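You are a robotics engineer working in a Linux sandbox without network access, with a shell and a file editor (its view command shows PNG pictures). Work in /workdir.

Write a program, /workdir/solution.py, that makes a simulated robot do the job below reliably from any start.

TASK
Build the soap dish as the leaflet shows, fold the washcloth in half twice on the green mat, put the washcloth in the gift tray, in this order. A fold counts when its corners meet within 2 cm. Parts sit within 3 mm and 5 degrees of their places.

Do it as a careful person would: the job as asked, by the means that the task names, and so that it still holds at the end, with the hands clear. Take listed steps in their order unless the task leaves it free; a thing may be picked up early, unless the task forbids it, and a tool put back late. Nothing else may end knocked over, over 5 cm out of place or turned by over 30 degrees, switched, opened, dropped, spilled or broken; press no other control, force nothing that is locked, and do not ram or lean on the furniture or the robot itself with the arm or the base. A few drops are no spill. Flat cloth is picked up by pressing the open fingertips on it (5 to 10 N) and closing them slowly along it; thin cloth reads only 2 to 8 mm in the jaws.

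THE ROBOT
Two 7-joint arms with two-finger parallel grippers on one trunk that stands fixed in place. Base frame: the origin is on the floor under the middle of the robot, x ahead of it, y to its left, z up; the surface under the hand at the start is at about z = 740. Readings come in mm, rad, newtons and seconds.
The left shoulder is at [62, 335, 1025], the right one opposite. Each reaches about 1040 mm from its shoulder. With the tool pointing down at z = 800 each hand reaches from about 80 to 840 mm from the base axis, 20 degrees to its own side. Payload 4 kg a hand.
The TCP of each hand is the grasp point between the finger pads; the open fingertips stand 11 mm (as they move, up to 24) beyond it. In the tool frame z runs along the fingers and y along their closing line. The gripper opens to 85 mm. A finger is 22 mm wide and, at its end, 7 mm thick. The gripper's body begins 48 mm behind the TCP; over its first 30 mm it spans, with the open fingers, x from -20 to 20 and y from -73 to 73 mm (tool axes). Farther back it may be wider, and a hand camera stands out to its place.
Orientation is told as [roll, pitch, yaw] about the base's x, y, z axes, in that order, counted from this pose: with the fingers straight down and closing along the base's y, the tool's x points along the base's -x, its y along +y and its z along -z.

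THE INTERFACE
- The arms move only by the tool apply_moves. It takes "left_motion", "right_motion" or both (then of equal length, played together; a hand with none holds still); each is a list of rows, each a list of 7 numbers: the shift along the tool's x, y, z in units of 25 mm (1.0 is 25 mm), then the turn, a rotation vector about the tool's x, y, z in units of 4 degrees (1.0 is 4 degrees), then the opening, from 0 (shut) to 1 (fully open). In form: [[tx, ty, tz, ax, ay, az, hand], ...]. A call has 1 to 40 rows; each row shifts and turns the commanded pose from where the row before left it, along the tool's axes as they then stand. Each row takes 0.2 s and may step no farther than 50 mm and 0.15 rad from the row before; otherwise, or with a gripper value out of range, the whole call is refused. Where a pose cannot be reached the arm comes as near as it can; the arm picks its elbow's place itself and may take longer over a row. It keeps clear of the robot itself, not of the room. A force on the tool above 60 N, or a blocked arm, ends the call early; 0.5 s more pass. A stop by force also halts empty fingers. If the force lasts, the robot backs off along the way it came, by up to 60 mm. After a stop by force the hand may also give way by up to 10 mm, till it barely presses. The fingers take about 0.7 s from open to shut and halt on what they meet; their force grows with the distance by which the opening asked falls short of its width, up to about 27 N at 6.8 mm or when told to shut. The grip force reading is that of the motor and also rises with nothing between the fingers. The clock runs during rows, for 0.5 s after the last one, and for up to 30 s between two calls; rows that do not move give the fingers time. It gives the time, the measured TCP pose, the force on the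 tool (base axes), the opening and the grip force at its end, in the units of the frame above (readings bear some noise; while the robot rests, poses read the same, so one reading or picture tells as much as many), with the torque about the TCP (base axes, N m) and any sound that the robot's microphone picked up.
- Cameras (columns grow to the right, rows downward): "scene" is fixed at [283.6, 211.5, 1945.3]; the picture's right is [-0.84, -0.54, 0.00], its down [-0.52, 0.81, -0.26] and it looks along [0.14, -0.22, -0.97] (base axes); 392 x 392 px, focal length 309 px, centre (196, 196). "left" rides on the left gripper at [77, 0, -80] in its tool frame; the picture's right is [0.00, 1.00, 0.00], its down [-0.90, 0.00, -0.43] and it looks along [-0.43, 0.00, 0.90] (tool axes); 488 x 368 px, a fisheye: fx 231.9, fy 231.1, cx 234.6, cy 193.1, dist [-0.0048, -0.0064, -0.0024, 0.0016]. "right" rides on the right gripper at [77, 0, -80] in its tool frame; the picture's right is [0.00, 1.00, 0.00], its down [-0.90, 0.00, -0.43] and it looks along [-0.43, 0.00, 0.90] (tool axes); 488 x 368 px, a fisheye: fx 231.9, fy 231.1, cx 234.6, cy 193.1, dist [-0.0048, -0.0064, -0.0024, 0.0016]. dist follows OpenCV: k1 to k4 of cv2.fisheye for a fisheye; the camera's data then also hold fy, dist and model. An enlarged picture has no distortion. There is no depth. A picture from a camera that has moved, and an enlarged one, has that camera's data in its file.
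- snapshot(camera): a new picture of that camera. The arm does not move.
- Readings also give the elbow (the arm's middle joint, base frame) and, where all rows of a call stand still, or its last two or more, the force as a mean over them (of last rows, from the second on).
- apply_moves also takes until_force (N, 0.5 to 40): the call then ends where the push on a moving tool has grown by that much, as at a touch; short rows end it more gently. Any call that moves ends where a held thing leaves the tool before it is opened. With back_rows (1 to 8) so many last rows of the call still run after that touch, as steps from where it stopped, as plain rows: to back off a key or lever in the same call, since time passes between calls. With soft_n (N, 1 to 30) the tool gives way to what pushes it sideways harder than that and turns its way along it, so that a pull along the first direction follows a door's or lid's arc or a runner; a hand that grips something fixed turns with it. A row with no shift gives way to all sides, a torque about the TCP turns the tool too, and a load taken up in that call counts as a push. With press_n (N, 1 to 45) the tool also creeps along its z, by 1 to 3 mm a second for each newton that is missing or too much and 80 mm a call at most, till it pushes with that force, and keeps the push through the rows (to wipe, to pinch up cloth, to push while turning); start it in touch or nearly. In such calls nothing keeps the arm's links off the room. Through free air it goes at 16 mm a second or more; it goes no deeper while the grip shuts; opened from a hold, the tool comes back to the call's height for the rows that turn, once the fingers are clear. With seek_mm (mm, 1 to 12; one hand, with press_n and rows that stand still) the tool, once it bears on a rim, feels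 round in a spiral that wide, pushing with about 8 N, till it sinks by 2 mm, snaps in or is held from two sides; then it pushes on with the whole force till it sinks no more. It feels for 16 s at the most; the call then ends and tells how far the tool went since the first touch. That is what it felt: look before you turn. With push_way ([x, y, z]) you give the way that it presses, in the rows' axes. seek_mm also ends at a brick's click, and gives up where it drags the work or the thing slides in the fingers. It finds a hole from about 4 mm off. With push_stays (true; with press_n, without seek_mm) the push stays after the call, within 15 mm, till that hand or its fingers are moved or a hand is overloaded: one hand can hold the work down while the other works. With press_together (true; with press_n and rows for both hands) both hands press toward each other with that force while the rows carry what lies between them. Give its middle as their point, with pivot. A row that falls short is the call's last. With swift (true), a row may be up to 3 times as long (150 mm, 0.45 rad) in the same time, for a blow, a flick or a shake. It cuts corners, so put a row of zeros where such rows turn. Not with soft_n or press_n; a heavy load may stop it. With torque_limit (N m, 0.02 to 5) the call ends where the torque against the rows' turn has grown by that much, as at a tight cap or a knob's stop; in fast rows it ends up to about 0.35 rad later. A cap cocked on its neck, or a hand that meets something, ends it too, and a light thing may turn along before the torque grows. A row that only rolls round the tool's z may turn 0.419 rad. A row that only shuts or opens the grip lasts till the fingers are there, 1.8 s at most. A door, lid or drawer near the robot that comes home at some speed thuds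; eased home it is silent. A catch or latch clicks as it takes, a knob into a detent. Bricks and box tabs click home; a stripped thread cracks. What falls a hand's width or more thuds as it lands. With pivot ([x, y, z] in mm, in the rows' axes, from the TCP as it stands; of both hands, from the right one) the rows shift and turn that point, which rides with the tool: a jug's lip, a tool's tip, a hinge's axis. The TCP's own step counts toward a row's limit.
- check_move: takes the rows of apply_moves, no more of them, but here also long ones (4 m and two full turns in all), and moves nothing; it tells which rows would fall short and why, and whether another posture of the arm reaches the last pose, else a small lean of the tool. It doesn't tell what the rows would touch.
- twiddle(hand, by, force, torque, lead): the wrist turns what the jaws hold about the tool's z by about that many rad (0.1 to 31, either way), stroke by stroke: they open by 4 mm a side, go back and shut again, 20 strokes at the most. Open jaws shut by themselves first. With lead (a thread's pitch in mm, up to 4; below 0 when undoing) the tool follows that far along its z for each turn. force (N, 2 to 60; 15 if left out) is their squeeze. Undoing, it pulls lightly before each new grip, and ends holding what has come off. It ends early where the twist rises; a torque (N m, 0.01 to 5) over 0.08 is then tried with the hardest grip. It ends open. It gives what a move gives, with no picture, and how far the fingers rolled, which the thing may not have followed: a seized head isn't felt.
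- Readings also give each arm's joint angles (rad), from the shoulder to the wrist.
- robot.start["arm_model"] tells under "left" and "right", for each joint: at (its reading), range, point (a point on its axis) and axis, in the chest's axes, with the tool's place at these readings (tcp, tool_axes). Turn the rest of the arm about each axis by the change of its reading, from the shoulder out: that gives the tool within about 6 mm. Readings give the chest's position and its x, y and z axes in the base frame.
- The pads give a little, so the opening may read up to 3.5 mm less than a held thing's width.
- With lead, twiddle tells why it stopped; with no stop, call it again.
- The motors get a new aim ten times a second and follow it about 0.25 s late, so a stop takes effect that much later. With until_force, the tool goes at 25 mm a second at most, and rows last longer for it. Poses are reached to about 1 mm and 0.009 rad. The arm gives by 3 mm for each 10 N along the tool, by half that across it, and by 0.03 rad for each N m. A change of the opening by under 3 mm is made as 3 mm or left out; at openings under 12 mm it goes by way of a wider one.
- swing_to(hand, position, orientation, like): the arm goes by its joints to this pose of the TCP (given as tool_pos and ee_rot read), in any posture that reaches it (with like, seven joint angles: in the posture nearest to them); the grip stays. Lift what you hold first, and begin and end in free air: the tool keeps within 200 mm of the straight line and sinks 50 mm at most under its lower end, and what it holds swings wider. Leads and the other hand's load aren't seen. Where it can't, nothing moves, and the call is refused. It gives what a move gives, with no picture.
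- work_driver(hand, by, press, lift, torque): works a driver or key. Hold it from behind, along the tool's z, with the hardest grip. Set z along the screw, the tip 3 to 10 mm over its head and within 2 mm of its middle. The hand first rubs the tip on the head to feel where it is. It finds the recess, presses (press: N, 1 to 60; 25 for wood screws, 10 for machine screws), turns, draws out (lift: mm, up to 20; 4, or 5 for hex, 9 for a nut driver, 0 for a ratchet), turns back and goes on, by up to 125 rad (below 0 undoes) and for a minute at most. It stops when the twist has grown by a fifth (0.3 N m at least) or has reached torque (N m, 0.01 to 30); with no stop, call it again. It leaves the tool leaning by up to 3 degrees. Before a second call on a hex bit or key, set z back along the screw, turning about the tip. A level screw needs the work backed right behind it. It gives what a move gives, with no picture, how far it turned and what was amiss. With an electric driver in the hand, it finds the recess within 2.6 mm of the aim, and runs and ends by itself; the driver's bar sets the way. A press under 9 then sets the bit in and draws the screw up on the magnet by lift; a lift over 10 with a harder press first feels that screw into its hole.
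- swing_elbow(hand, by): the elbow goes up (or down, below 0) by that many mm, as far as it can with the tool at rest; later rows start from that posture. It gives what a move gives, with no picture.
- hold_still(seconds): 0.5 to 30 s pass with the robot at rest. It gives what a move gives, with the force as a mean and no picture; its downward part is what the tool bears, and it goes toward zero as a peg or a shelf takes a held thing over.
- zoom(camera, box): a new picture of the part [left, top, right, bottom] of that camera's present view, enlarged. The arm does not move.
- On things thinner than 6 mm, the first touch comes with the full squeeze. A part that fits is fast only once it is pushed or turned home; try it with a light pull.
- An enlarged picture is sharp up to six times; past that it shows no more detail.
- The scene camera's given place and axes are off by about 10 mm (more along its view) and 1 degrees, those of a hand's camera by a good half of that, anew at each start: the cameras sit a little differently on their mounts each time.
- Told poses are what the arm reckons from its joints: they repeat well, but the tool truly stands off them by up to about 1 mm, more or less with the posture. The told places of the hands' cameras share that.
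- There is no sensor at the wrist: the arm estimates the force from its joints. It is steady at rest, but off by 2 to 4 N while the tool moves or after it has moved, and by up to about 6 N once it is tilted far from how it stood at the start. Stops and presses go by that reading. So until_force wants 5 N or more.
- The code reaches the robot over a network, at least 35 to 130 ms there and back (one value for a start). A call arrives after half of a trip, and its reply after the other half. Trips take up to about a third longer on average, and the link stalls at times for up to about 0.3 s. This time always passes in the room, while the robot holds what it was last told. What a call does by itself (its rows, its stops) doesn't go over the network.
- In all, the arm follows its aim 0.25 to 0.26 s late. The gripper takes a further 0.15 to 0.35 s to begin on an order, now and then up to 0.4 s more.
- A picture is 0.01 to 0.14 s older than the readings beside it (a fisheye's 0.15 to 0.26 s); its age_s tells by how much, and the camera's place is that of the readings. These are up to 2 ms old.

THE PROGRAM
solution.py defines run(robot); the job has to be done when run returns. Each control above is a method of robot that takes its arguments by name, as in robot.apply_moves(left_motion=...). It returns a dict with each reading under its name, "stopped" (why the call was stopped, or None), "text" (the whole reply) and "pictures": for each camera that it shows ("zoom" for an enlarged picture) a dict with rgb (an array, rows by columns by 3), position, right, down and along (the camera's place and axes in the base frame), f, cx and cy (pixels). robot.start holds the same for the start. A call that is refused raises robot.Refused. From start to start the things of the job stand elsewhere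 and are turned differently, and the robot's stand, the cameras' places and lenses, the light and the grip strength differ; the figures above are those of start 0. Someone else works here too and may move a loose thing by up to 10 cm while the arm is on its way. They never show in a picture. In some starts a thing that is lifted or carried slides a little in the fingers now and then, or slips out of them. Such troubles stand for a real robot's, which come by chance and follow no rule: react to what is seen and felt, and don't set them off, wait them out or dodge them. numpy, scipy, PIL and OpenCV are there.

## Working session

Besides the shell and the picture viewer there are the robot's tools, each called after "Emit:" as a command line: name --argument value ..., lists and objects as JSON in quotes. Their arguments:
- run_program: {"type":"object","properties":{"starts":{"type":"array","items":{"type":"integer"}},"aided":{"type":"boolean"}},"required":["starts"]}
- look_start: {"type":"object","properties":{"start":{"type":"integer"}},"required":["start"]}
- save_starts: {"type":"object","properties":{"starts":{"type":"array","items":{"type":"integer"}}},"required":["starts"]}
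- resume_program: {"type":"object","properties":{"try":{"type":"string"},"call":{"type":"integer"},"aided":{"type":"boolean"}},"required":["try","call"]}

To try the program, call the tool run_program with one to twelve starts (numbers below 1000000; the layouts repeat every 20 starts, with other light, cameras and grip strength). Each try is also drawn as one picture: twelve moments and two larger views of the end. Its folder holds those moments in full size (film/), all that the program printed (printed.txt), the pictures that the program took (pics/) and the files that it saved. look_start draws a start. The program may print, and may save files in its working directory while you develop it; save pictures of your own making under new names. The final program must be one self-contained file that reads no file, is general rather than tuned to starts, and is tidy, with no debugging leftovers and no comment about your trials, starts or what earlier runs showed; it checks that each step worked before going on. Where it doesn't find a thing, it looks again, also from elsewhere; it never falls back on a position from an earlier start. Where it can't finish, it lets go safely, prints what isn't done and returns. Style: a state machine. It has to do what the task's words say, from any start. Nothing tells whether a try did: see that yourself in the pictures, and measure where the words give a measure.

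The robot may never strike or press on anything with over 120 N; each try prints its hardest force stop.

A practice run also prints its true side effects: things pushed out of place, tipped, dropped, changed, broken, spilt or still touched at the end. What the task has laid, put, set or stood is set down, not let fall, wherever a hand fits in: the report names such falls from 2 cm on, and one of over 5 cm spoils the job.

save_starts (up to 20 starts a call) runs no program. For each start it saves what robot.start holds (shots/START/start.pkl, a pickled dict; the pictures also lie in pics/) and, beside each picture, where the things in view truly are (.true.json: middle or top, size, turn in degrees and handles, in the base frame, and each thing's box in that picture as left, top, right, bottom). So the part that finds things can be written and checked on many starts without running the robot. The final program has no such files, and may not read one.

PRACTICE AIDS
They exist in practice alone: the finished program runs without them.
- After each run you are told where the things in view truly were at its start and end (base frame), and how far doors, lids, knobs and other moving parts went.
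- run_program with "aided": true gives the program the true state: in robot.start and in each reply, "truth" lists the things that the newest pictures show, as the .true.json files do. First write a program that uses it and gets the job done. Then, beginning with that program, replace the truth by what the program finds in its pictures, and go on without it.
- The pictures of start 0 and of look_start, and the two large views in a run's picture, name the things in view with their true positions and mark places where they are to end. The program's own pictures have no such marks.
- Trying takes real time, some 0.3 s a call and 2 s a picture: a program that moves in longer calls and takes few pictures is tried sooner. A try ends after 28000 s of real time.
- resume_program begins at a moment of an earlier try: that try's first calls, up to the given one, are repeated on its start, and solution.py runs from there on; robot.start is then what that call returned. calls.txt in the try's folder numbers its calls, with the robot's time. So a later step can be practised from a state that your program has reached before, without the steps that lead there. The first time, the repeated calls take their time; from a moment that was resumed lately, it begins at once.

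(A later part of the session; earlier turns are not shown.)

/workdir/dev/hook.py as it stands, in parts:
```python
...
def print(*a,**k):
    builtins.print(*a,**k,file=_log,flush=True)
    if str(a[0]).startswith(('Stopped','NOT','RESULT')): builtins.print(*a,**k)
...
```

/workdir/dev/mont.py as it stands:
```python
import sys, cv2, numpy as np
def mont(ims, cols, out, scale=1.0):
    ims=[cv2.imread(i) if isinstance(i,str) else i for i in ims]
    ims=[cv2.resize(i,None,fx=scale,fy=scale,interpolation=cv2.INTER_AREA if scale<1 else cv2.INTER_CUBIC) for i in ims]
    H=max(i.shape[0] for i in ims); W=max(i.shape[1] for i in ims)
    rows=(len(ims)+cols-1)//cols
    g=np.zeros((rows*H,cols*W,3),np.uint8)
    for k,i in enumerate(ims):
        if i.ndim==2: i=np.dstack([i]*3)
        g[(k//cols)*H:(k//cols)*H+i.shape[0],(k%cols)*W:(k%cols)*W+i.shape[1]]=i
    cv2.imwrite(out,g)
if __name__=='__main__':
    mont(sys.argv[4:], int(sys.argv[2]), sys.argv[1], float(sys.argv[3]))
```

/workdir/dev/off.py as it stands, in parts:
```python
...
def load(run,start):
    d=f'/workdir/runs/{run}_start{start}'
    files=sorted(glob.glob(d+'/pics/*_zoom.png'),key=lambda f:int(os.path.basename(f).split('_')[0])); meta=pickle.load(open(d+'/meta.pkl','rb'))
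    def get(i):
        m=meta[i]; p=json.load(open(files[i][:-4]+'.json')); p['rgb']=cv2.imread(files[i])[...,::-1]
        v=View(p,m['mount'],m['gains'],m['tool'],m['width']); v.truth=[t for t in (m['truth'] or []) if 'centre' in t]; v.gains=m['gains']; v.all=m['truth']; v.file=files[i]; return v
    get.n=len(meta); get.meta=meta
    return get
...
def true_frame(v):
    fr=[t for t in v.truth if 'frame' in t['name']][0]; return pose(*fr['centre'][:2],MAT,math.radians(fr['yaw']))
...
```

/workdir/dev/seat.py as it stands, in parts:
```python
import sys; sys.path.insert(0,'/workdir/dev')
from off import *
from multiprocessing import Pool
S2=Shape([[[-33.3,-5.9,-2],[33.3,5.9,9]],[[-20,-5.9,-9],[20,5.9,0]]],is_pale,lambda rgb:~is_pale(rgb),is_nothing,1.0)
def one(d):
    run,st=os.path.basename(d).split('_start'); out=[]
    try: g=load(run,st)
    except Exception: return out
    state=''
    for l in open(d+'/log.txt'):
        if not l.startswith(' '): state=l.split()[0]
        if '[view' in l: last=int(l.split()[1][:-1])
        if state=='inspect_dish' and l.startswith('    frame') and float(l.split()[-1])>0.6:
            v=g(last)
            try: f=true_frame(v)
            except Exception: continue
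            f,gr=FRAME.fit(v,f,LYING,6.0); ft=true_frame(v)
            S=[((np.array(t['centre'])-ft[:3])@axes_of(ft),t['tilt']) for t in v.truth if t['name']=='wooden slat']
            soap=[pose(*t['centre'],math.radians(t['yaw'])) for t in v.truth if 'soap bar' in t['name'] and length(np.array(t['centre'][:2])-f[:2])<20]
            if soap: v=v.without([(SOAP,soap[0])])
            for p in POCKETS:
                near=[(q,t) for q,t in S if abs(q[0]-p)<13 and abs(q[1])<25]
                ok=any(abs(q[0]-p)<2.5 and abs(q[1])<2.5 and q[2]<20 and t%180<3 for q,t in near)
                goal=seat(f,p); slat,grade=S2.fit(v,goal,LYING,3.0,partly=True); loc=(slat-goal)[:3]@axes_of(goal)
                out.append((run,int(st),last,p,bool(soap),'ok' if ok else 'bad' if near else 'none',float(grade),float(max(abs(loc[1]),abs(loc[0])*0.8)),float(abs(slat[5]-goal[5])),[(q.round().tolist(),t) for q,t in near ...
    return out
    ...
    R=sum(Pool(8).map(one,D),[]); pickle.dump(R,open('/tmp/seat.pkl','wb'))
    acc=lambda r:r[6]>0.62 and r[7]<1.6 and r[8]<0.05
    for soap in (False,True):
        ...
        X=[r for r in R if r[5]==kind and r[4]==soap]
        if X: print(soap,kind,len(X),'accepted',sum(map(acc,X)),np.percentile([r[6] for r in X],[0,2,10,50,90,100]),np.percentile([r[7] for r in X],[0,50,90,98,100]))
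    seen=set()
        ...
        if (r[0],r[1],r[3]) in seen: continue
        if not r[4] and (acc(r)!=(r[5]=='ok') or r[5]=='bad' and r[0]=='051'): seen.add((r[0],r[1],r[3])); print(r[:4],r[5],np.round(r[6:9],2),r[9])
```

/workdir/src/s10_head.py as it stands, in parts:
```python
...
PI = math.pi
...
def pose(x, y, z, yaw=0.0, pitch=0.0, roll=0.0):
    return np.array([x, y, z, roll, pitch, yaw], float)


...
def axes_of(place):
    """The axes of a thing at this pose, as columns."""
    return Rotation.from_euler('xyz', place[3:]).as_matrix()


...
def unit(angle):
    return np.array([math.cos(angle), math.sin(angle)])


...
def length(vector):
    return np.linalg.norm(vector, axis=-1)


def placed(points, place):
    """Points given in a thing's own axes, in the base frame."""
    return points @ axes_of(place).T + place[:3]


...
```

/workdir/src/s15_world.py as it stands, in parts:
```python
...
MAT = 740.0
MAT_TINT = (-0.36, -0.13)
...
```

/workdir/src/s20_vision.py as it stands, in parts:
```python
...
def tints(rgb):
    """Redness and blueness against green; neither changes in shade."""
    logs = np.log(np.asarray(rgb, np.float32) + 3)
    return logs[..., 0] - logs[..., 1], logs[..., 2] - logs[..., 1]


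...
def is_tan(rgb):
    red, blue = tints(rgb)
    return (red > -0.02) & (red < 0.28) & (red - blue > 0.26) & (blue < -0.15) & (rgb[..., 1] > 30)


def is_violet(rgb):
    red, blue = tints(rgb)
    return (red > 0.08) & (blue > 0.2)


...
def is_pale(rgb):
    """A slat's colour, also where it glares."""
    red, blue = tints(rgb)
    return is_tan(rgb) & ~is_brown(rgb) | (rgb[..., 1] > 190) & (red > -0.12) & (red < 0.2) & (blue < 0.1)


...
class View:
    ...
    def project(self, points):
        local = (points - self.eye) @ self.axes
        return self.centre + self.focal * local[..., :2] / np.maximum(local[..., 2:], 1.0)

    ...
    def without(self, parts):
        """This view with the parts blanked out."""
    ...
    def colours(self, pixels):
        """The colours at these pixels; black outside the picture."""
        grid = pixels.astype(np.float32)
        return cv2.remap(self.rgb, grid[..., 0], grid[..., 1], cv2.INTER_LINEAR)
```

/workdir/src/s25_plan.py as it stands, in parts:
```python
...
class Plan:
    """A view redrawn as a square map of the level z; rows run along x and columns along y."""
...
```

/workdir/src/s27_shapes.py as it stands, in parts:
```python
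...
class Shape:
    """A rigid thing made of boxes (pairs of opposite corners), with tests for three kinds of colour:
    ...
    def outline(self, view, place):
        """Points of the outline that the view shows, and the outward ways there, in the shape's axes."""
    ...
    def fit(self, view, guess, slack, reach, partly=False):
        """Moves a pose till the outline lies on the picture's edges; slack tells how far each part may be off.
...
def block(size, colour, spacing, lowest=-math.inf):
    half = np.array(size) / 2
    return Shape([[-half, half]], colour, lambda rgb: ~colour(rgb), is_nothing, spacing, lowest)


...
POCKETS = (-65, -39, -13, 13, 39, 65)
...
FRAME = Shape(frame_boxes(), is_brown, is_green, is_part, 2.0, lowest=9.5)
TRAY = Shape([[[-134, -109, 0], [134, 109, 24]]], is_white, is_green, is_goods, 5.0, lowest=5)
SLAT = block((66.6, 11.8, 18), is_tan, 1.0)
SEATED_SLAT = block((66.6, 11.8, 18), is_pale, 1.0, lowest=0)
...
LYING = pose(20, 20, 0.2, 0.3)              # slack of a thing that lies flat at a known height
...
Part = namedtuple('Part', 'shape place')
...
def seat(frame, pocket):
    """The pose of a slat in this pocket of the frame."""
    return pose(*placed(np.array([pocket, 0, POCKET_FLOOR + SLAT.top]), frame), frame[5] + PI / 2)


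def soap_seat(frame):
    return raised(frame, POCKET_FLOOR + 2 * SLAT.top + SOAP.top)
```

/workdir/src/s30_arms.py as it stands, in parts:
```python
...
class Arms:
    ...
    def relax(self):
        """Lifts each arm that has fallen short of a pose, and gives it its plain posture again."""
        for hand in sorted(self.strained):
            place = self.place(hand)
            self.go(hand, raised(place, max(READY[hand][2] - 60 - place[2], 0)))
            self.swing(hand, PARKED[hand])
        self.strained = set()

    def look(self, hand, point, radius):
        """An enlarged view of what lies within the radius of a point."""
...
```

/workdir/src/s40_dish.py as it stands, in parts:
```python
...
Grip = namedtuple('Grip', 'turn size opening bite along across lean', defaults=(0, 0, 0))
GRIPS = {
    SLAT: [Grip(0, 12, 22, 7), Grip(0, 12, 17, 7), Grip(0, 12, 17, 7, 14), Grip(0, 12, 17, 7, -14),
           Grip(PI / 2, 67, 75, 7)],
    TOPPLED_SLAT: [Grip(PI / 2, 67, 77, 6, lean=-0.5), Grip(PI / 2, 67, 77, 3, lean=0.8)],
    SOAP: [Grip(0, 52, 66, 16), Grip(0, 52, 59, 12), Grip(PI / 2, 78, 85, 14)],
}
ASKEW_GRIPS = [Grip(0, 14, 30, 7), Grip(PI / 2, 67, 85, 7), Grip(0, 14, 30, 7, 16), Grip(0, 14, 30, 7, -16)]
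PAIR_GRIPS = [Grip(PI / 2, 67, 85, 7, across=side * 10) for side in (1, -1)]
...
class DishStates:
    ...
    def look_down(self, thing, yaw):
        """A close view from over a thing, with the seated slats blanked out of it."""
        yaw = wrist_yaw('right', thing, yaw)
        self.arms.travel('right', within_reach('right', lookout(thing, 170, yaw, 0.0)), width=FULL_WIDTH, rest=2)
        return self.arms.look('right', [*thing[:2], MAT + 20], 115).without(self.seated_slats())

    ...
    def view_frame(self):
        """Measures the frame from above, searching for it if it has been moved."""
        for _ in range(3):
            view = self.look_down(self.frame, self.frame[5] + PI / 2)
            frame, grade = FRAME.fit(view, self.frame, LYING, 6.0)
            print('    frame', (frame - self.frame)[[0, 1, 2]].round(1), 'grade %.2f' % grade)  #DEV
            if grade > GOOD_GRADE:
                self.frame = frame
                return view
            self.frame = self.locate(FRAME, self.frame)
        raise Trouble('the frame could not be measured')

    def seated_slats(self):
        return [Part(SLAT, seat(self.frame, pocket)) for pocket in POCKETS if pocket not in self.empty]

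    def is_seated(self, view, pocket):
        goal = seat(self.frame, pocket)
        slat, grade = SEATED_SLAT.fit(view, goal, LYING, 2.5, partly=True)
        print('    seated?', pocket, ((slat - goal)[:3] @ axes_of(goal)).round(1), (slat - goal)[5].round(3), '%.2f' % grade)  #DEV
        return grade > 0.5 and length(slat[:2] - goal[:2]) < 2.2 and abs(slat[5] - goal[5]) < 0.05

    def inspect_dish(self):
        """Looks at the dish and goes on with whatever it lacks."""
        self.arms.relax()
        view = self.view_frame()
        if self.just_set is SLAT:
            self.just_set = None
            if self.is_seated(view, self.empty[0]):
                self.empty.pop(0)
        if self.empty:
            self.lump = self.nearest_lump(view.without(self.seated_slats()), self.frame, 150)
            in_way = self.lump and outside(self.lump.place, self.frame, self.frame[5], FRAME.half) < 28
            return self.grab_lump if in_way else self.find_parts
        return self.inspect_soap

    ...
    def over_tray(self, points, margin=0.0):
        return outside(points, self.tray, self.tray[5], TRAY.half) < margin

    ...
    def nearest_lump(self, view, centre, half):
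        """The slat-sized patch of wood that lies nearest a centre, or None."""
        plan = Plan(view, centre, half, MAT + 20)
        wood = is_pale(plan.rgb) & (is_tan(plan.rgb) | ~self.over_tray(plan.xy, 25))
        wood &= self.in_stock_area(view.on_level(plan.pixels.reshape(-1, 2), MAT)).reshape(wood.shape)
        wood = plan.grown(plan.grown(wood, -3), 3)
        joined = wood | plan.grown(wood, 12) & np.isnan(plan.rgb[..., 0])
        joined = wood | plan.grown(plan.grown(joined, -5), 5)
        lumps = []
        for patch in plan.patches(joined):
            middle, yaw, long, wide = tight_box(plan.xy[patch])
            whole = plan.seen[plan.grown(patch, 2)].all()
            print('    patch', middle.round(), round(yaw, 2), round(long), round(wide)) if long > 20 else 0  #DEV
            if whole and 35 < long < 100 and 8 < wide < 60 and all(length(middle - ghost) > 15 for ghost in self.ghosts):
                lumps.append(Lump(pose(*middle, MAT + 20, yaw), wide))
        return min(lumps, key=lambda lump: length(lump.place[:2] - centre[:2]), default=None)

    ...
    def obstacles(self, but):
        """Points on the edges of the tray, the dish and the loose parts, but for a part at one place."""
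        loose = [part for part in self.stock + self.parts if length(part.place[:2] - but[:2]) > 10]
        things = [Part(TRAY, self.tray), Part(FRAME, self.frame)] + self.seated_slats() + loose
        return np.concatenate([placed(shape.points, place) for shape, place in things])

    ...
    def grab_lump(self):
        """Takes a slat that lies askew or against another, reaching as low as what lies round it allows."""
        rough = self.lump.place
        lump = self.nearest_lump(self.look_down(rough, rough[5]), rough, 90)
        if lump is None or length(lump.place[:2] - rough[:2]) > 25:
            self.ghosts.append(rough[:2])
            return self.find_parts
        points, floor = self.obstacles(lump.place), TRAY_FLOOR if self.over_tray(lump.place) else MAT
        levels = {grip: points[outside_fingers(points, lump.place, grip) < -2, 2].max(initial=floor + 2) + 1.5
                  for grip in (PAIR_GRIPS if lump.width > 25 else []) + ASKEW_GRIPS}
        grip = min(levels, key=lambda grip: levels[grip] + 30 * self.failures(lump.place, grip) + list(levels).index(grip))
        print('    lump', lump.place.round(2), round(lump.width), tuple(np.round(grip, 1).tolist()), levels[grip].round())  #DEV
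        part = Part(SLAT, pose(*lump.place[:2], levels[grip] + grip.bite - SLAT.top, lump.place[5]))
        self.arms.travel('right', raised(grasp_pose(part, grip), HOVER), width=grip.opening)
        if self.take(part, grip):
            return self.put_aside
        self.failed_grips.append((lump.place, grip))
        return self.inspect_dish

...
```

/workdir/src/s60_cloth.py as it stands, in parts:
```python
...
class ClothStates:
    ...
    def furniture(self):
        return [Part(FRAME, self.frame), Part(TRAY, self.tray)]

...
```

View /workdir/v/a.png

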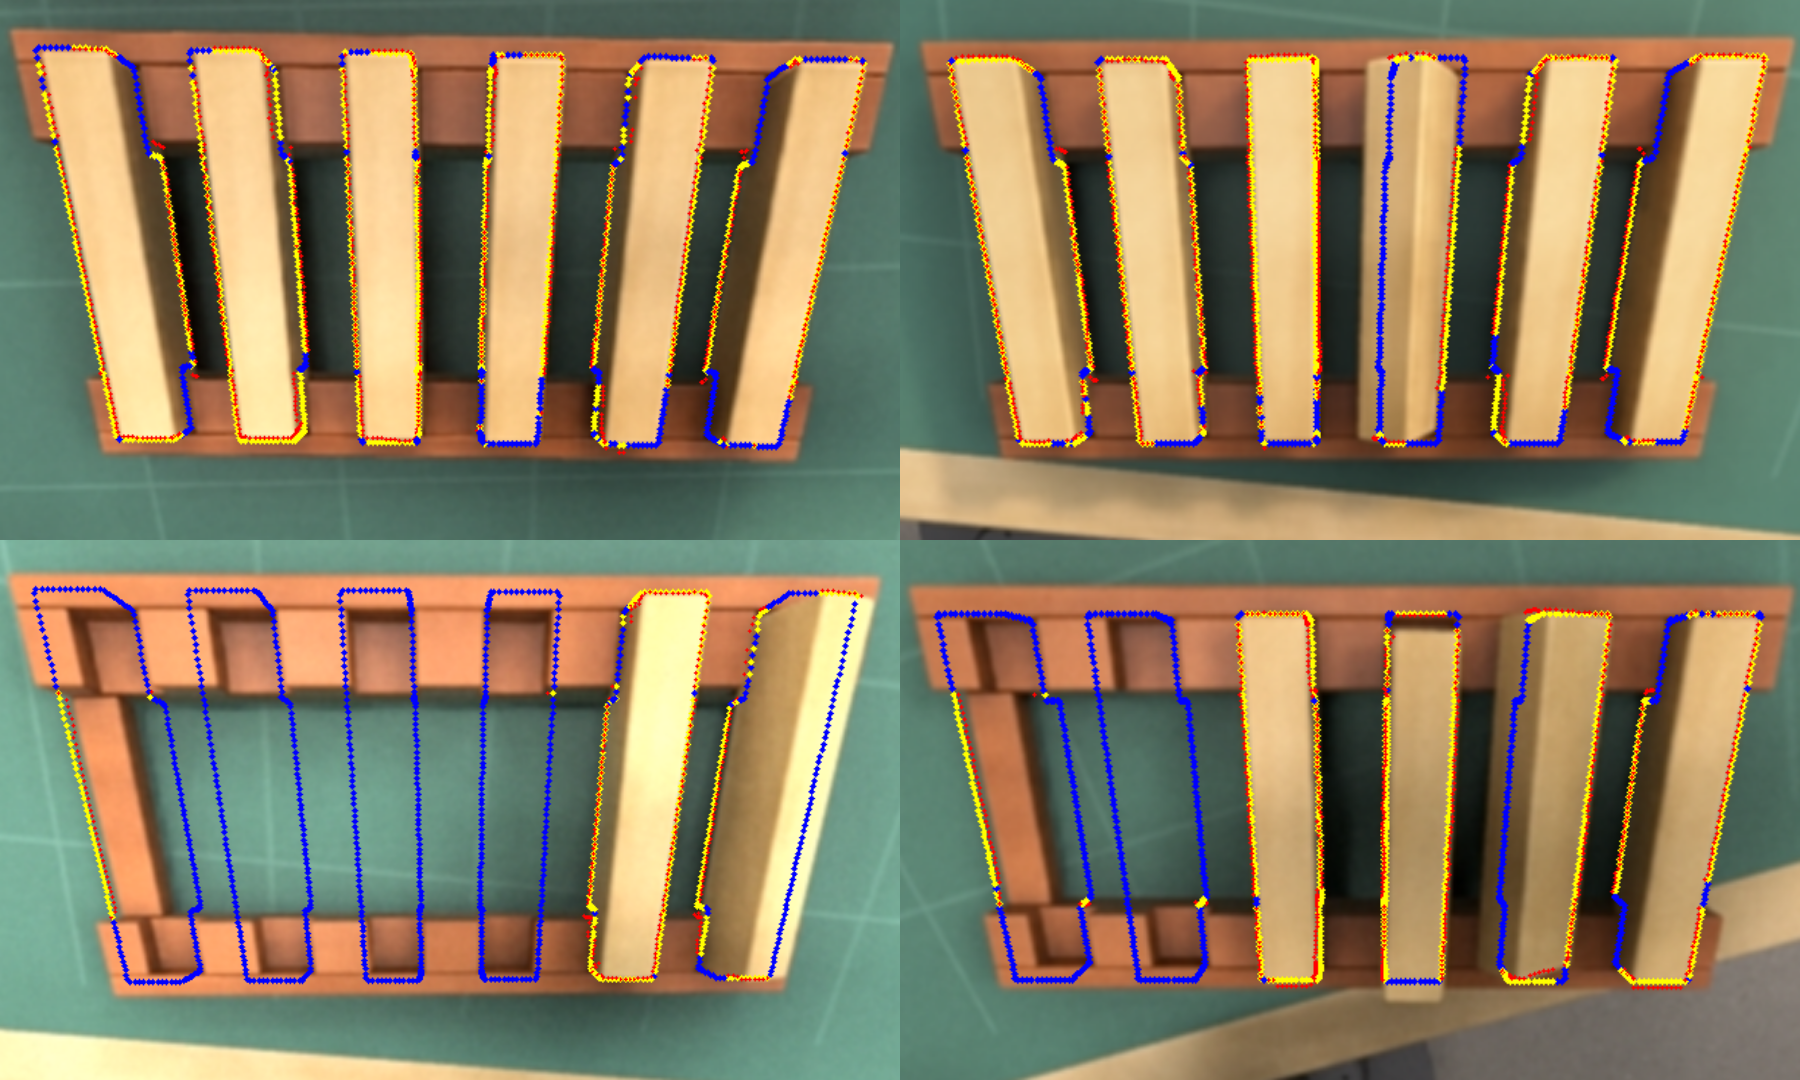

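```bash
cd /workdir; python3 - <<'E'
s=open('dev/seat.py').read()
a=s.index("S2=Shape"); b=s.index("def one(d)")
s=s[:a]+"S2=block((32,11.8,18),lambda rgb:tints(rgb)[0]>-0.1,1.0)\n"+s[b:]
s=s.replace("slat,grade=S2.fit(v,goal,LYING,3.0,partly=True); loc=(slat-goal)[:3]@axes_of(goal)","slat,grade=SEATED_SLAT.fit(v,goal,LYING,2.5,partly=True); mid,g2=S2.fit(v,goal,pose(3,3,0.2,0.02),3.0); loc=(mid-goal)[:3]@axes_of(goal)")
s=s.replace("float(max(abs(loc[1]),abs(loc[0])*0.8))","float(length(slat[:2]-goal[:2]))").replace("for q,t in near]))","for q,t in near],float(g2),float(abs(loc[1]))))")
s=s.replace("r[6]>0.62 and r[7]<1.6","r[6]>0.5 and r[7]<1.85 and r[10]>0.36 and r[11]<1.7").replace("np.round(r[6:9],2),r[9])","np.round(r[6:9],2),r[9],np.round(r[10:],2))")
s=s.replace("[0,50,90,98,100]))","[0,50,90,99.5,100]),np.percentile([r[10] for r in X],[0,.5,2,50,90,100]),np.percentile([r[11] for r in X],[0,50,90,99.5,100]))")
open('dev/seat.py','w').write(s)
E
time python3 dev/seat.py 014 015 016 017 018 051 2>&1 | tail -50
```

```text
False ok 1115 accepted 945 [0.26 0.63 0.76 0.89 0.97 1.  ] [0.01 0.53 0.88 1.2  2.94] [0.06 0.07 0.15 0.5  0.52 0.6 ] [0.   0.29 0.61 1.77 2.39]
False bad 143 accepted 1 [0.08 0.15 0.32 0.59 0.88 0.93] [ 0.51  3.59  8.34 13.49 16.32] [0.   0.   0.   0.24 0.42 0.52] [0.   1.27 3.54 5.6  5.83]
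False none 1478 accepted 0 [0.   0.   0.   0.   0.37 0.52] [0.   0.   1.84 4.61 9.78] [0.   0.   0.   0.   0.26 0.33] [0.   0.   1.71 2.69 5.14]
True ok 154 accepted 35 [0.   0.   0.   0.   0.91 1.  ] [0.   0.   0.59 2.21 6.15] [0.   0.   0.   0.   0.5  0.51] [0.   0.   0.34 0.56 0.57]
True bad 2 accepted 0 [0. 0. 0. 0. 0. 0.] [0. 0. 0. 0. 0.] [0. 0. 0. 0. 0. 0.] [0. 0. 0. 0. 0.]
('014', 5, 51, 65) ok [0.26 0.66 0.01] [([62.0, -15.0, 37.0], 0), ([65.0, -1.0, 19.0], 0)] [0.26 0.08]
('014', 8, 95, 65) ok [0.86 0.5  0.01] [([65.0, 1.0, 19.0], 0)] [0.18 0.15]
('016', 5, 23, 39) ok [0.85 0.88 0.01] [([39.0, 0.0, 19.0], 0)] [0.29 0.57]
('016', 5, 34, 13) ok [0.89 0.61 0.01] [([13.0, 1.0, 19.0], 0)] [0.16 0.57]
('016', 5, 49, -13) ok [0.77 0.81 0.01] [([-13.0, 1.0, 19.0], 0)] [0.28 0.99]
('016', 5, 72, 65) ok [0.73 0.27 0.  ] [([65.0, -1.0, 19.0], 0)] [0.36 0.09]
('016', 8, 33, -13) ok [0.99 0.66 0.01] [([-13.0, -1.0, 19.0], 0)] [0.21 1.06]
('016', 8, 43, 13) ok [0.95 0.46 0.  ] [([13.0, -0.0, 19.0], 0)] [0.36 0.06]
('016', 9, 79, -65) ok [0.81 0.09 0.  ] [([-66.0, -0.0, 19.0], 180)] [0.34 0.07]
('017', 2, 34, -65) bad [0.89 0.89 0.01] [([-65.0, -0.0, 19.0], 3)] [0.5  0.55]
('017', 5, 34, 65) ok [0.76 2.94 0.  ] [([64.0, -1.0, 19.0], 0)] [0.48 0.3 ]
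('017', 5, 49, 13) ok [0.96 0.7  0.  ] [([13.0, -0.0, 19.0], 0)] [0.31 0.5 ]
('017', 5, 54, -13) ok [0.95 0.13 0.01] [([-13.0, 1.0, 19.0], 0)] [0.25 1.  ]
('017', 5, 111, -39) ok [0.89 0.94 0.01] [([-39.0, 0.0, 19.0], 0)] [0.29 0.53]
('017', 7, 86, 13) ok [0.73 0.59 0.  ] [([12.0, -1.0, 19.0], 0)] [0.34 0.96]
('017', 7, 86, 39) ok [0.68 0.8  0.01] [([39.0, 1.0, 19.0], 180), ([32.0, 8.0, 37.0], 0)] [0.2 0.3]
('017', 9, 56, 13) ok [0.88 0.61 0.  ] [([12.0, -0.0, 19.0], 0)] [0.35 0.28]
('017', 9, 56, 39) ok [0.77 0.48 0.  ] [([39.0, -0.0, 19.0], 0)] [0.3  0.21]
('017', 9, 56, 65) ok [0.73 0.73 0.  ] [([65.0, -0.0, 19.0], 0)] [0.16 0.31]
('051', 104, 29, -13) ok [0.99 0.75 0.  ] [([-14.0, 0.0, 19.0], 0)] [0.27 0.57]
('051', 104, 40, -39) bad [0.84 2.83 0.  ] [([-37.0, -0.0, 20.0], 20)] [0.5  2.91]
('051', 112, 34, 13) bad [0.47 1.05 0.  ] [([11.0, -0.0, 20.0], 28)] [0.25 0.99]
('051', 113, 38, -13) ok [0.98 0.74 0.  ] [([-14.0, -1.0, 19.0], 0)] [0.29 0.4 ]
('051', 113, 52, -65) ok [0.91 0.38 0.  ] [([-66.0, -1.0, 19.0], 0)] [0.25 0.46]
('051', 113, 52, -39) ok [0.98 0.4  0.01] [([-39.0, -1.0, 19.0], 0)] [0.26 0.  ]
('051', 115, 29, -13) ok [0.98 0.91 0.  ] [([-13.0, 0.0, 19.0], 0)] [0.26 0.29]
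('051', 115, 39, -39) ok [0.89 0.28 0.  ] [([-39.0, -1.0, 19.0], 0)] [0.34 0.49]
('051', 115, 39, 13) ok [0.98 0.33 0.  ] [([13.0, -0.0, 19.0], 0)] [0.35 0.7 ]
('051', 117, 19, 65) bad [0.88 3.4  0.  ] [([67.0, 0.0, 20.0], 20)] [0.25 0.99]
('051', 118, 22, -65) ok [0.87 0.46 0.  ] [([-65.0, -0.0, 19.0], 0)] [0.3  0.13]
('051', 118, 65, -13) ok [0.95 0.54 0.  ] [([-13.0, 1.0, 19.0], 0)] [0.35 0.1 ]
('051', 81, 42, -65) ok [0.92 0.41 0.  ] [([-65.0, 0.0, 19.0], 0)] [0.35 0.54]
('051', 87, 44, 65) ok [0.91 0.62 0.01] [([65.0, 0.0, 19.0], 0)] [0.25 0.44]
real	0m41.178s
user	1m18.228s
sys	0m0.560s
```

```bash
cd /workdir; python3 - <<'E'
s=open('dev/seat.py').read()
a=s.index("S2=block"); b=s.index("def one(d)")
s=s[:a]+'''
def flanks(view, slat):
    points, outward = SLAT.outline(view, slat)
    steps, found = np.arange(-5, 5, 0.25) + 0.125, []
    for side in (-1, 1):
        middle = (abs(points[:, 0]) < 14) & (side * outward[:, 1] > 0.5)
        if middle.sum()<3: return [9,9]
        red, green, blue = np.nanmedian(view.colours(view.project(placed(points[middle, None] + steps[:, None] * outward[middle, None], slat))), axis=0).T
        warmth = red - blue
        found.append(0.25 * (warmth > 0.4*warmth[8:12].mean()).sum() - 5)
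    return found
'''+s[b:]
s=s.replace("mid,g2=S2.fit(v,goal,pose(3,3,0.2,0.02),3.0); loc=(mid-goal)[:3]@axes_of(goal)","e=flanks(v,goal)")
s=s.replace("float(g2),float(abs(loc[1]))","float(abs(e[0]+e[1])),float(np.abs(e).max()),*e")
s=s.replace("r[10]>0.36 and r[11]<1.7","r[11]<1.8").replace("[0,.5,2,50,90,100]","[0,50,90,99,99.7,100]").replace("[r[11] for r in X],[0,50,90,99.5,100]","[r[11] for r in X],[0,5,50,90,99,99.7,100]")
s=s.replace("import sys;","import warnings; warnings.simplefilter('ignore')\nimport sys;")
open('dev/seat.py','w').write(s)
E
time python3 dev/seat.py 014 015 016 017 018 051 2>&1 | tail -40
```

```text
False ok 1115 accepted 1044 [0.26 0.63 0.76 0.89 0.97 1.  ] [0.01 0.53 0.88 1.2  2.94] [0.   0.25 1.65 5.71 7.33 9.5 ] [0.   0.   0.5  1.25 5.   5.   5.  ]
False bad 143 accepted 1 [0.08 0.15 0.32 0.59 0.88 0.93] [ 0.51  3.59  8.34 13.49 16.32] [ 0.    3.5   5.25 10.   10.   10.  ] [0.5  0.5  4.75 5.   5.   5.   5.  ]
False none 1478 accepted 0 [0.   0.   0.   0.   0.37 0.52] [0.   0.   1.84 4.61 9.78] [ 0. 10. 10. 10. 10. 10.] [0.75 4.75 5.   5.   5.   5.   5.  ]
True ok 154 accepted 48 [0.   0.   0.   0.   0.91 1.  ] [0.   0.   0.59 2.21 6.15] [ 0. 10. 10. 10. 10. 10.] [0.   0.25 5.   5.   5.   5.   5.  ]
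True bad 2 accepted 0 [0. 0. 0. 0. 0. 0.] [0. 0. 0. 0. 0.] [10. 10. 10. 10. 10. 10.] [5. 5. 5. 5. 5. 5. 5.]
('014', 5, 51, 65) ok [0.26 0.66 0.01] [([62.0, -15.0, 37.0], 0), ([65.0, -1.0, 19.0], 0)] [4.25 4.25 4.25 0.  ]
('014', 8, 95, 65) ok [0.86 0.5  0.01] [([65.0, 1.0, 19.0], 0)] [2.25 2.25 2.25 0.  ]
('016', 2, 37, 65) ok [0.8  0.51 0.01] [([65.0, 1.0, 19.0], 0)] [ 2.    2.25 -0.25  2.25]
('016', 5, 49, -13) ok [0.77 0.81 0.01] [([-13.0, 1.0, 19.0], 0)] [3. 2. 2. 1.]
('016', 5, 67, 13) ok [0.95 1.24 0.  ] [([13.0, -1.0, 19.0], 0)] [2.75 2.   2.   0.75]
('016', 7, 23, -65) ok [0.79 0.51 0.  ] [([-66.0, 0.0, 19.0], 0)] [ 2.5  3.   3.  -0.5]
('016', 9, 79, -65) ok [0.81 0.09 0.  ] [([-66.0, -0.0, 19.0], 180)] [2.25 2.25 2.25 0.  ]
('017', 2, 34, -65) bad [0.89 0.89 0.01] [([-65.0, -0.0, 19.0], 3)] [ 0.25  0.75 -0.5   0.75]
('017', 5, 34, 65) ok [0.76 2.94 0.  ] [([64.0, -1.0, 19.0], 0)] [ 4.  4. -4.  0.]
('017', 5, 54, -13) ok [0.95 0.13 0.01] [([-13.0, 1.0, 19.0], 0)] [3.75 2.5  2.5  1.25]
('017', 5, 106, 13) ok [0.93 0.66 0.  ] [([13.0, -0.0, 19.0], 0)] [2.5 2.  2.  0.5]
('017', 5, 111, -65) ok [0.95 0.8  0.  ] [([-65.0, 1.0, 19.0], 180)] [ 2.5  3.   0.5 -3. ]
('017', 5, 111, -39) ok [0.89 0.94 0.01] [([-39.0, 0.0, 19.0], 0)] [3.25 3.25 0.   3.25]
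('017', 7, 86, 13) ok [0.73 0.59 0.  ] [([12.0, -1.0, 19.0], 0)] [5.75 5.   5.   0.75]
('017', 7, 86, 39) ok [0.68 0.8  0.01] [([39.0, 1.0, 19.0], 180), ([32.0, 8.0, 37.0], 0)] [5.25 5.   0.25 5.  ]
('017', 9, 56, 65) ok [0.73 0.73 0.  ] [([65.0, -0.0, 19.0], 0)] [6.5 5.  5.  1.5]
('051', 104, 40, -39) bad [0.84 2.83 0.  ] [([-37.0, -0.0, 20.0], 20)] [ 1.  3.  3. -2.]
('051', 112, 34, 13) bad [0.47 1.05 0.  ] [([11.0, -0.0, 20.0], 28)] [ 4.  5. -1.  5.]
('051', 115, 39, -39) ok [0.89 0.28 0.  ] [([-39.0, -1.0, 19.0], 0)] [ 4.75  5.   -0.25  5.  ]
('051', 117, 19, 65) bad [0.88 3.4  0.  ] [([67.0, 0.0, 20.0], 20)] [ 2.25  2.75  2.75 -0.5 ]
real	0m32.026s
user	1m0.630s
sys	0m0.581s
```

```bash
cd /workdir; cat > /tmp/a.py <<'E'
import sys; sys.path.insert(0,'/workdir/dev')
from off import *
ims=[]
for run,st,i in (('051',115,39),('016',7,23),('016',5,49),('017',5,54),('014',8,95),('017',5,111)):
    v=load(run,st)(i); f,_=FRAME.fit(v,true_frame(v),LYING,6.0); im=None
    im=cv2.resize(v.rgb[...,::-1].clip(0,255).astype(np.uint8),None,fx=2,fy=2)
    for p in POCKETS:
        for u in v.project(placed(SLAT.outline(v,seat(f,p))[0],seat(f,p)))[::3]: cv2.circle(im,(int(u[0]*2),int(u[1]*2)),1,(0,255,255),-1)
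    c=v.project(f[:3]+[0,0,20])*2; r=int(np.abs(v.project(placed(FRAME.points,f))*2-c).max(0)[0])+5; c=c.astype(int)
    im=im[max(c[1]-r*6//10,0):c[1]+r*6//10,max(c[0]-r,0):c[0]+r]; ims.append(cv2.resize(im,(640,384)))
cv2.imwrite('/workdir/v/a.png',np.vstack([np.hstack(ims[:3]),np.hstack(ims[3:])]))
E
python3 /tmp/a.py
```

```text
(no output)
```

View /workdir/v/a.png

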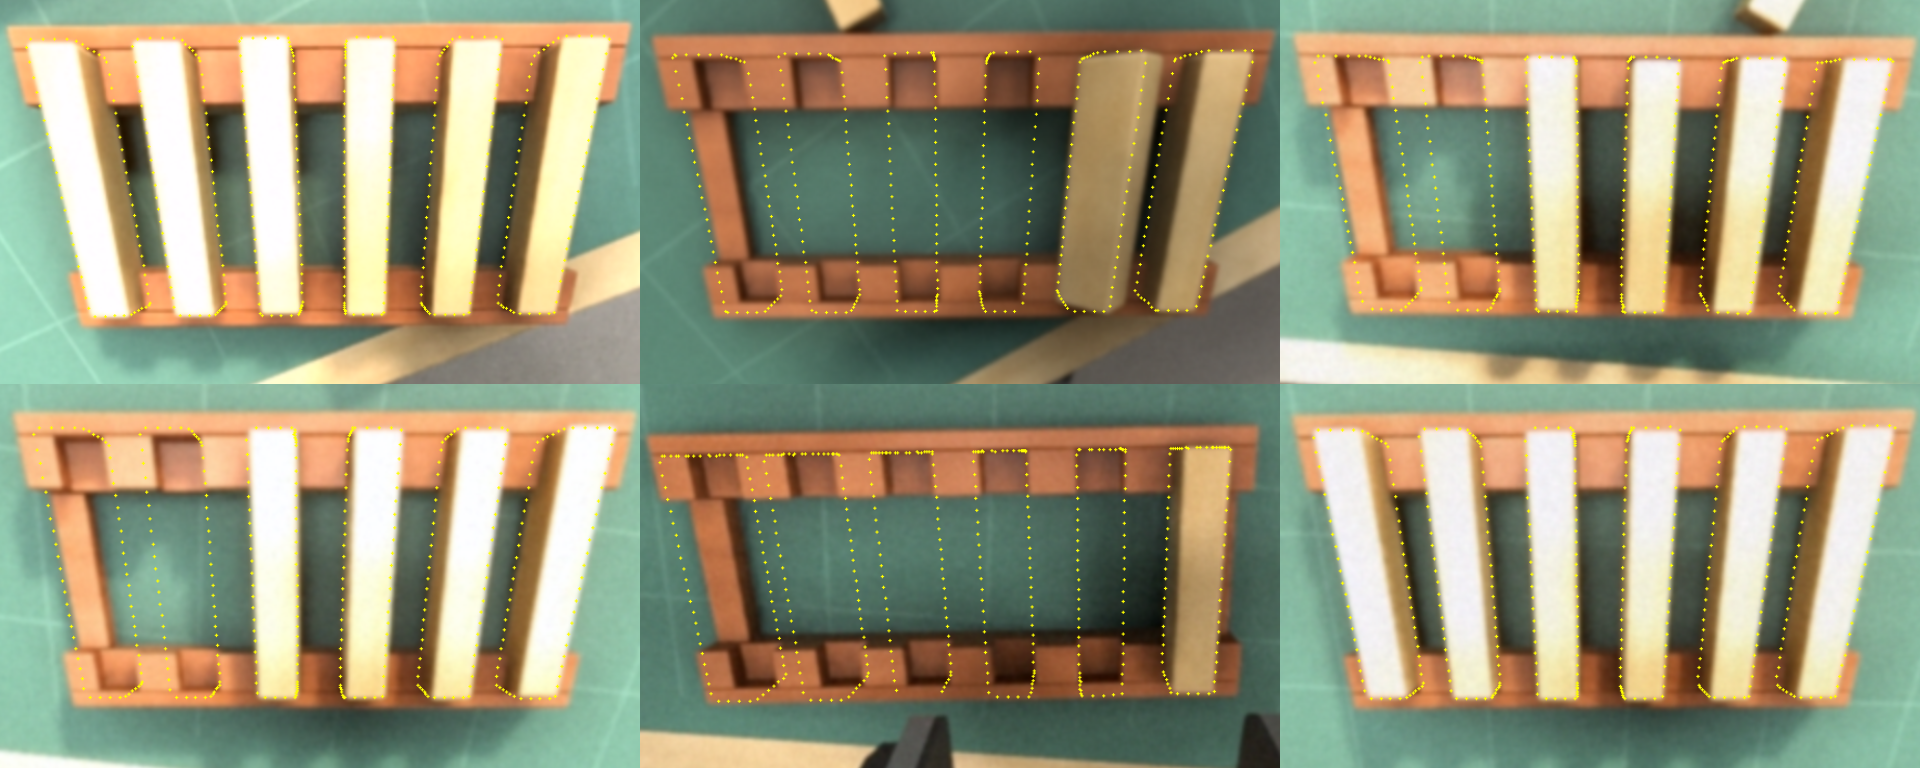

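```bash
cd /workdir; sed -i 's/warmth = red - blue/warmth = red - 0.72*green/; s/0.4\*warmth\[8:12\].mean()/max(0.5*warmth[8:12].mean(),5)/' dev/seat.py; time python3 dev/seat.py 014 015 016 017 018 051 2>&1 | tail -40
```

```text
False ok 1115 accepted 1088 [0.26 0.63 0.76 0.89 0.97 1.  ] [0.01 0.53 0.88 1.2  2.94] [ 0.    0.25  0.75  5.25 10.   10.  ] [0.   0.   0.5  0.75 5.   5.   5.  ]
False bad 143 accepted 1 [0.08 0.15 0.32 0.59 0.88 0.93] [ 0.51  3.59  8.34 13.49 16.32] [ 0.    3.75 10.   10.   10.   10.  ] [0.25 0.25 4.5  5.   5.   5.   5.  ]
False none 1478 accepted 0 [0.   0.   0.   0.   0.37 0.52] [0.   0.   1.84 4.61 9.78] [ 0. 10. 10. 10. 10. 10.] [0.75 4.   5.   5.   5.   5.   5.  ]
True ok 154 accepted 51 [0.   0.   0.   0.   0.91 1.  ] [0.   0.   0.59 2.21 6.15] [ 0. 10. 10. 10. 10. 10.] [0.   0.25 5.   5.   5.   5.   5.  ]
True bad 2 accepted 0 [0. 0. 0. 0. 0. 0.] [0. 0. 0. 0. 0.] [10. 10. 10. 10. 10. 10.] [5. 5. 5. 5. 5. 5. 5.]
('014', 5, 51, 65) ok [0.26 0.66 0.01] [([62.0, -15.0, 37.0], 0), ([65.0, -1.0, 19.0], 0)] [5.25 5.   5.   0.25]
('014', 8, 95, 65) ok [0.86 0.5  0.01] [([65.0, 1.0, 19.0], 0)] [2.25 2.25 2.25 0.  ]
('016', 2, 37, 65) ok [0.8  0.51 0.01] [([65.0, 1.0, 19.0], 0)] [ 2.    2.25 -0.25  2.25]
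('016', 7, 23, -65) ok [0.79 0.51 0.  ] [([-66.0, 0.0, 19.0], 0)] [ 2.25  2.75  2.75 -0.5 ]
('017', 2, 34, -65) bad [0.89 0.89 0.01] [([-65.0, -0.0, 19.0], 3)] [ 0.25  0.75 -0.5   0.75]
('017', 5, 34, 65) ok [0.76 2.94 0.  ] [([64.0, -1.0, 19.0], 0)] [ 0.25  0.5   0.5  -0.25]
('017', 7, 86, 13) ok [0.73 0.59 0.  ] [([12.0, -1.0, 19.0], 0)] [5.5 5.  5.  0.5]
('017', 7, 86, 39) ok [0.68 0.8  0.01] [([39.0, 1.0, 19.0], 180), ([32.0, 8.0, 37.0], 0)] [5.25 5.   0.25 5.  ]
('017', 9, 56, 65) ok [0.73 0.73 0.  ] [([65.0, -0.0, 19.0], 0)] [10.  5.  5.  5.]
('051', 104, 40, -39) bad [0.84 2.83 0.  ] [([-37.0, -0.0, 20.0], 20)] [ 0.5   2.25  2.25 -1.75]
('051', 112, 34, 13) bad [0.47 1.05 0.  ] [([11.0, -0.0, 20.0], 28)] [ 3.75  4.75 -1.    4.75]
('051', 117, 19, 65) bad [0.88 3.4  0.  ] [([67.0, 0.0, 20.0], 20)] [ 2.25  2.75  2.75 -0.5 ]
real	0m32.356s
user	1m1.753s
sys	0m0.539s
```

```bash
cd /workdir; python3 - <<'E'
import re
p='src/s27_shapes.py'; s=open(p).read()
s=s.replace('''def soap_seat(frame):''','''def flanks(view, slat):
    """The colours from 4 mm within to 4 mm beyond each long side of a slat at this pose, near its middle."""
    points, outward = SLAT.outline(view, slat)
    steps = np.linspace(-4, 4, 33)[:, None]
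    sides = [(abs(points[:, 0]) < 14) & (side * outward[:, 1] > 0.5) for side in (-1, 1)]
    return [np.median(view.colours(view.project(placed(points[side, None] + steps * outward[side, None], slat))), axis=0)
            for side in sides if side.any()]


def overhang(flank):
    """How far the wood stands out over the mat beyond where it should end."""
    redness = flank[:, 0] - math.exp(MAT_TINT[0] + 0.03) * flank[:, 1]
    return 8 * (redness > max(0.5 * redness[4:8].mean(), 5)).mean() - 4


def soap_seat(frame):''')
s=s.replace('''SLAT = block((66.6, 11.8, 18), is_tan, 1.0)''','''TRAY_HOLLOW = Shape([[[-129, -104, 0], [129, 104, 24]]], is_white, is_white, is_goods, 5.0, lowest=5)
SLAT = block((66.6, 11.8, 18), is_tan, 1.0)''',1)
open(p,'w').write(s)

p='src/s40_dish.py'; s=open(p).read()
a=s.index("    def is_seated"); b=s.index("        if self.empty:\n            self.lump")
s=s[:a]+'''    def is_seated(self, view, pocket):
        """Whether a slat stands upright in this pocket. Under the soap it counts as it was last seen."""
        goal, slack = seat(self.frame, pocket), max(self.visits['inspect_dish'] - 25, 0) / 20
        sides = flanks(view, goal)
        if any(is_violet(side).mean() > 0.1 for side in sides):
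            return pocket not in self.empty
        if max((abs(overhang(side)) for side in sides), default=math.inf) > 1.7 + slack:
            if pocket not in self.empty: print('    UNSEATED', pocket, [overhang(side) for side in sides])  #DEV
            return False
        slat, grade = SEATED_SLAT.fit(view, goal, LYING, 2.5, partly=True)
        if pocket in self.empty: print('    seated?', pocket, ((slat - goal)[:3] @ axes_of(goal)).round(1), (slat - goal)[5].round(3), '%.2f' % grade)  #DEV
        return grade > 0.5 and abs((slat - goal)[:2] @ unit(goal[5])) < 1.9 + slack

    def inspect_dish(self):
        """Looks at the dish and goes on with whatever it lacks."""
        self.arms.relax()
        view = self.view_frame()
        self.empty = [pocket for pocket in POCKETS if not self.is_seated(view, pocket)]
'''+s[b:]
s=s.replace('''        """A close view from over a thing, with the seated slats blanked out of it."""''','''        """A close view from over a thing."""''')
s=s.replace("return self.arms.look('right', [*thing[:2], MAT + 20], 115).without(self.seated_slats())","return self.arms.look('right', [*thing[:2], MAT + 20], 115)")
s=s.replace('''        """Measures the frame from above, searching for it if it has been moved."""
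        for _ in range(3):
            view = self.look_down(self.frame, self.frame[5] + PI / 2)
            frame, grade = FRAME.fit(view, self.frame, LYING, 6.0)''','''        """Measures the frame from above, searching for it if it has been moved."""
        for _ in range(3):
            view = self.look_down(self.frame, self.frame[5] + PI / 2)
            frame, grade = FRAME.fit(view.without(self.seated_slats()), self.frame, LYING, 6.0)''')
s=s.replace("lump = self.nearest_lump(self.look_down(rough, rough[5]), rough, 90)","lump = self.nearest_lump(self.look_down(rough, rough[5]), rough, 90)")
s=s.replace("self.nearest_lump(view.without(self.seated_slats()), ","self.nearest_lump(view, ")
s=s.replace('''        """The slat-sized patch of wood that lies nearest a centre, or None."""
        plan = Plan(view, centre, half, MAT + 20)
        wood = is_pale(plan.rgb) & (is_tan(plan.rgb) | ~self.over_tray(plan.xy, 25))
''','''        """The slat-sized patch of loose wood that lies nearest a centre, or None."""
        plan = Plan(view.without(self.seated_slats()), centre, half, MAT + 20)
        wood = (is_pale(plan.rgb) | self.over_tray(plan.xy)) & (is_tan(plan.rgb) | ~self.over_tray(plan.xy, 25))
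''')
s=s.replace('''    SLAT: [Grip(0, 12, 22, 7), Grip(0, 12, 17, 7), Grip(0, 12, 17, 7, 14), Grip(0, 12, 17, 7, -14),
           Grip(PI / 2, 67, 75, 7)],''','''    SLAT: [Grip(0, 12, 22, 7), Grip(0, 12, 17, 7), Grip(0, 12, 17, 7, 14), Grip(0, 12, 17, 7, -14)],''')
s=s.replace("Grip(PI / 2, 78, 85, 14)],","Grip(PI / 2, 78, 85, 14), Grip(0, 52, 62, 5)],")
s=s.replace('''ASKEW_GRIPS = [Grip(0, 14, 30, 7), Grip(PI / 2, 67, 85, 7), Grip(0, 14, 30, 7, 16), Grip(0, 14, 30, 7, -16)]''','''ASKEW_GRIPS = [Grip(0, 14, 30, 7), Grip(PI / 2, 67, 85, 7), Grip(PI / 2, 67, 85, 7, 0, 8), Grip(PI / 2, 67, 85, 7, 0, -8),
               Grip(0, 14, 30, 7, 16), Grip(0, 14, 30, 7, -16)]''')
s=s.replace("things = [Part(TRAY, self.tray), Part(FRAME, self.frame)] + self.seated_slats() + loose","things = self.furniture() + [Part(TRAY_HOLLOW, self.tray)] + self.seated_slats() + loose")
open(p,'w').write(s)
E
grep -n 'just_set' src/*.py
```

```text
src/s40_dish.py:130:        if self.just_set is SOAP and miss < 4:
src/s40_dish.py:279:        self.just_set, self.misses = None, 0
src/s40_dish.py:346:        self.just_set = SLAT
src/s40_dish.py:357:        self.just_set = SOAP
src/s90_job.py:19:        self.just_set, self.misses, self.failed_grips = None, 0, []
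```

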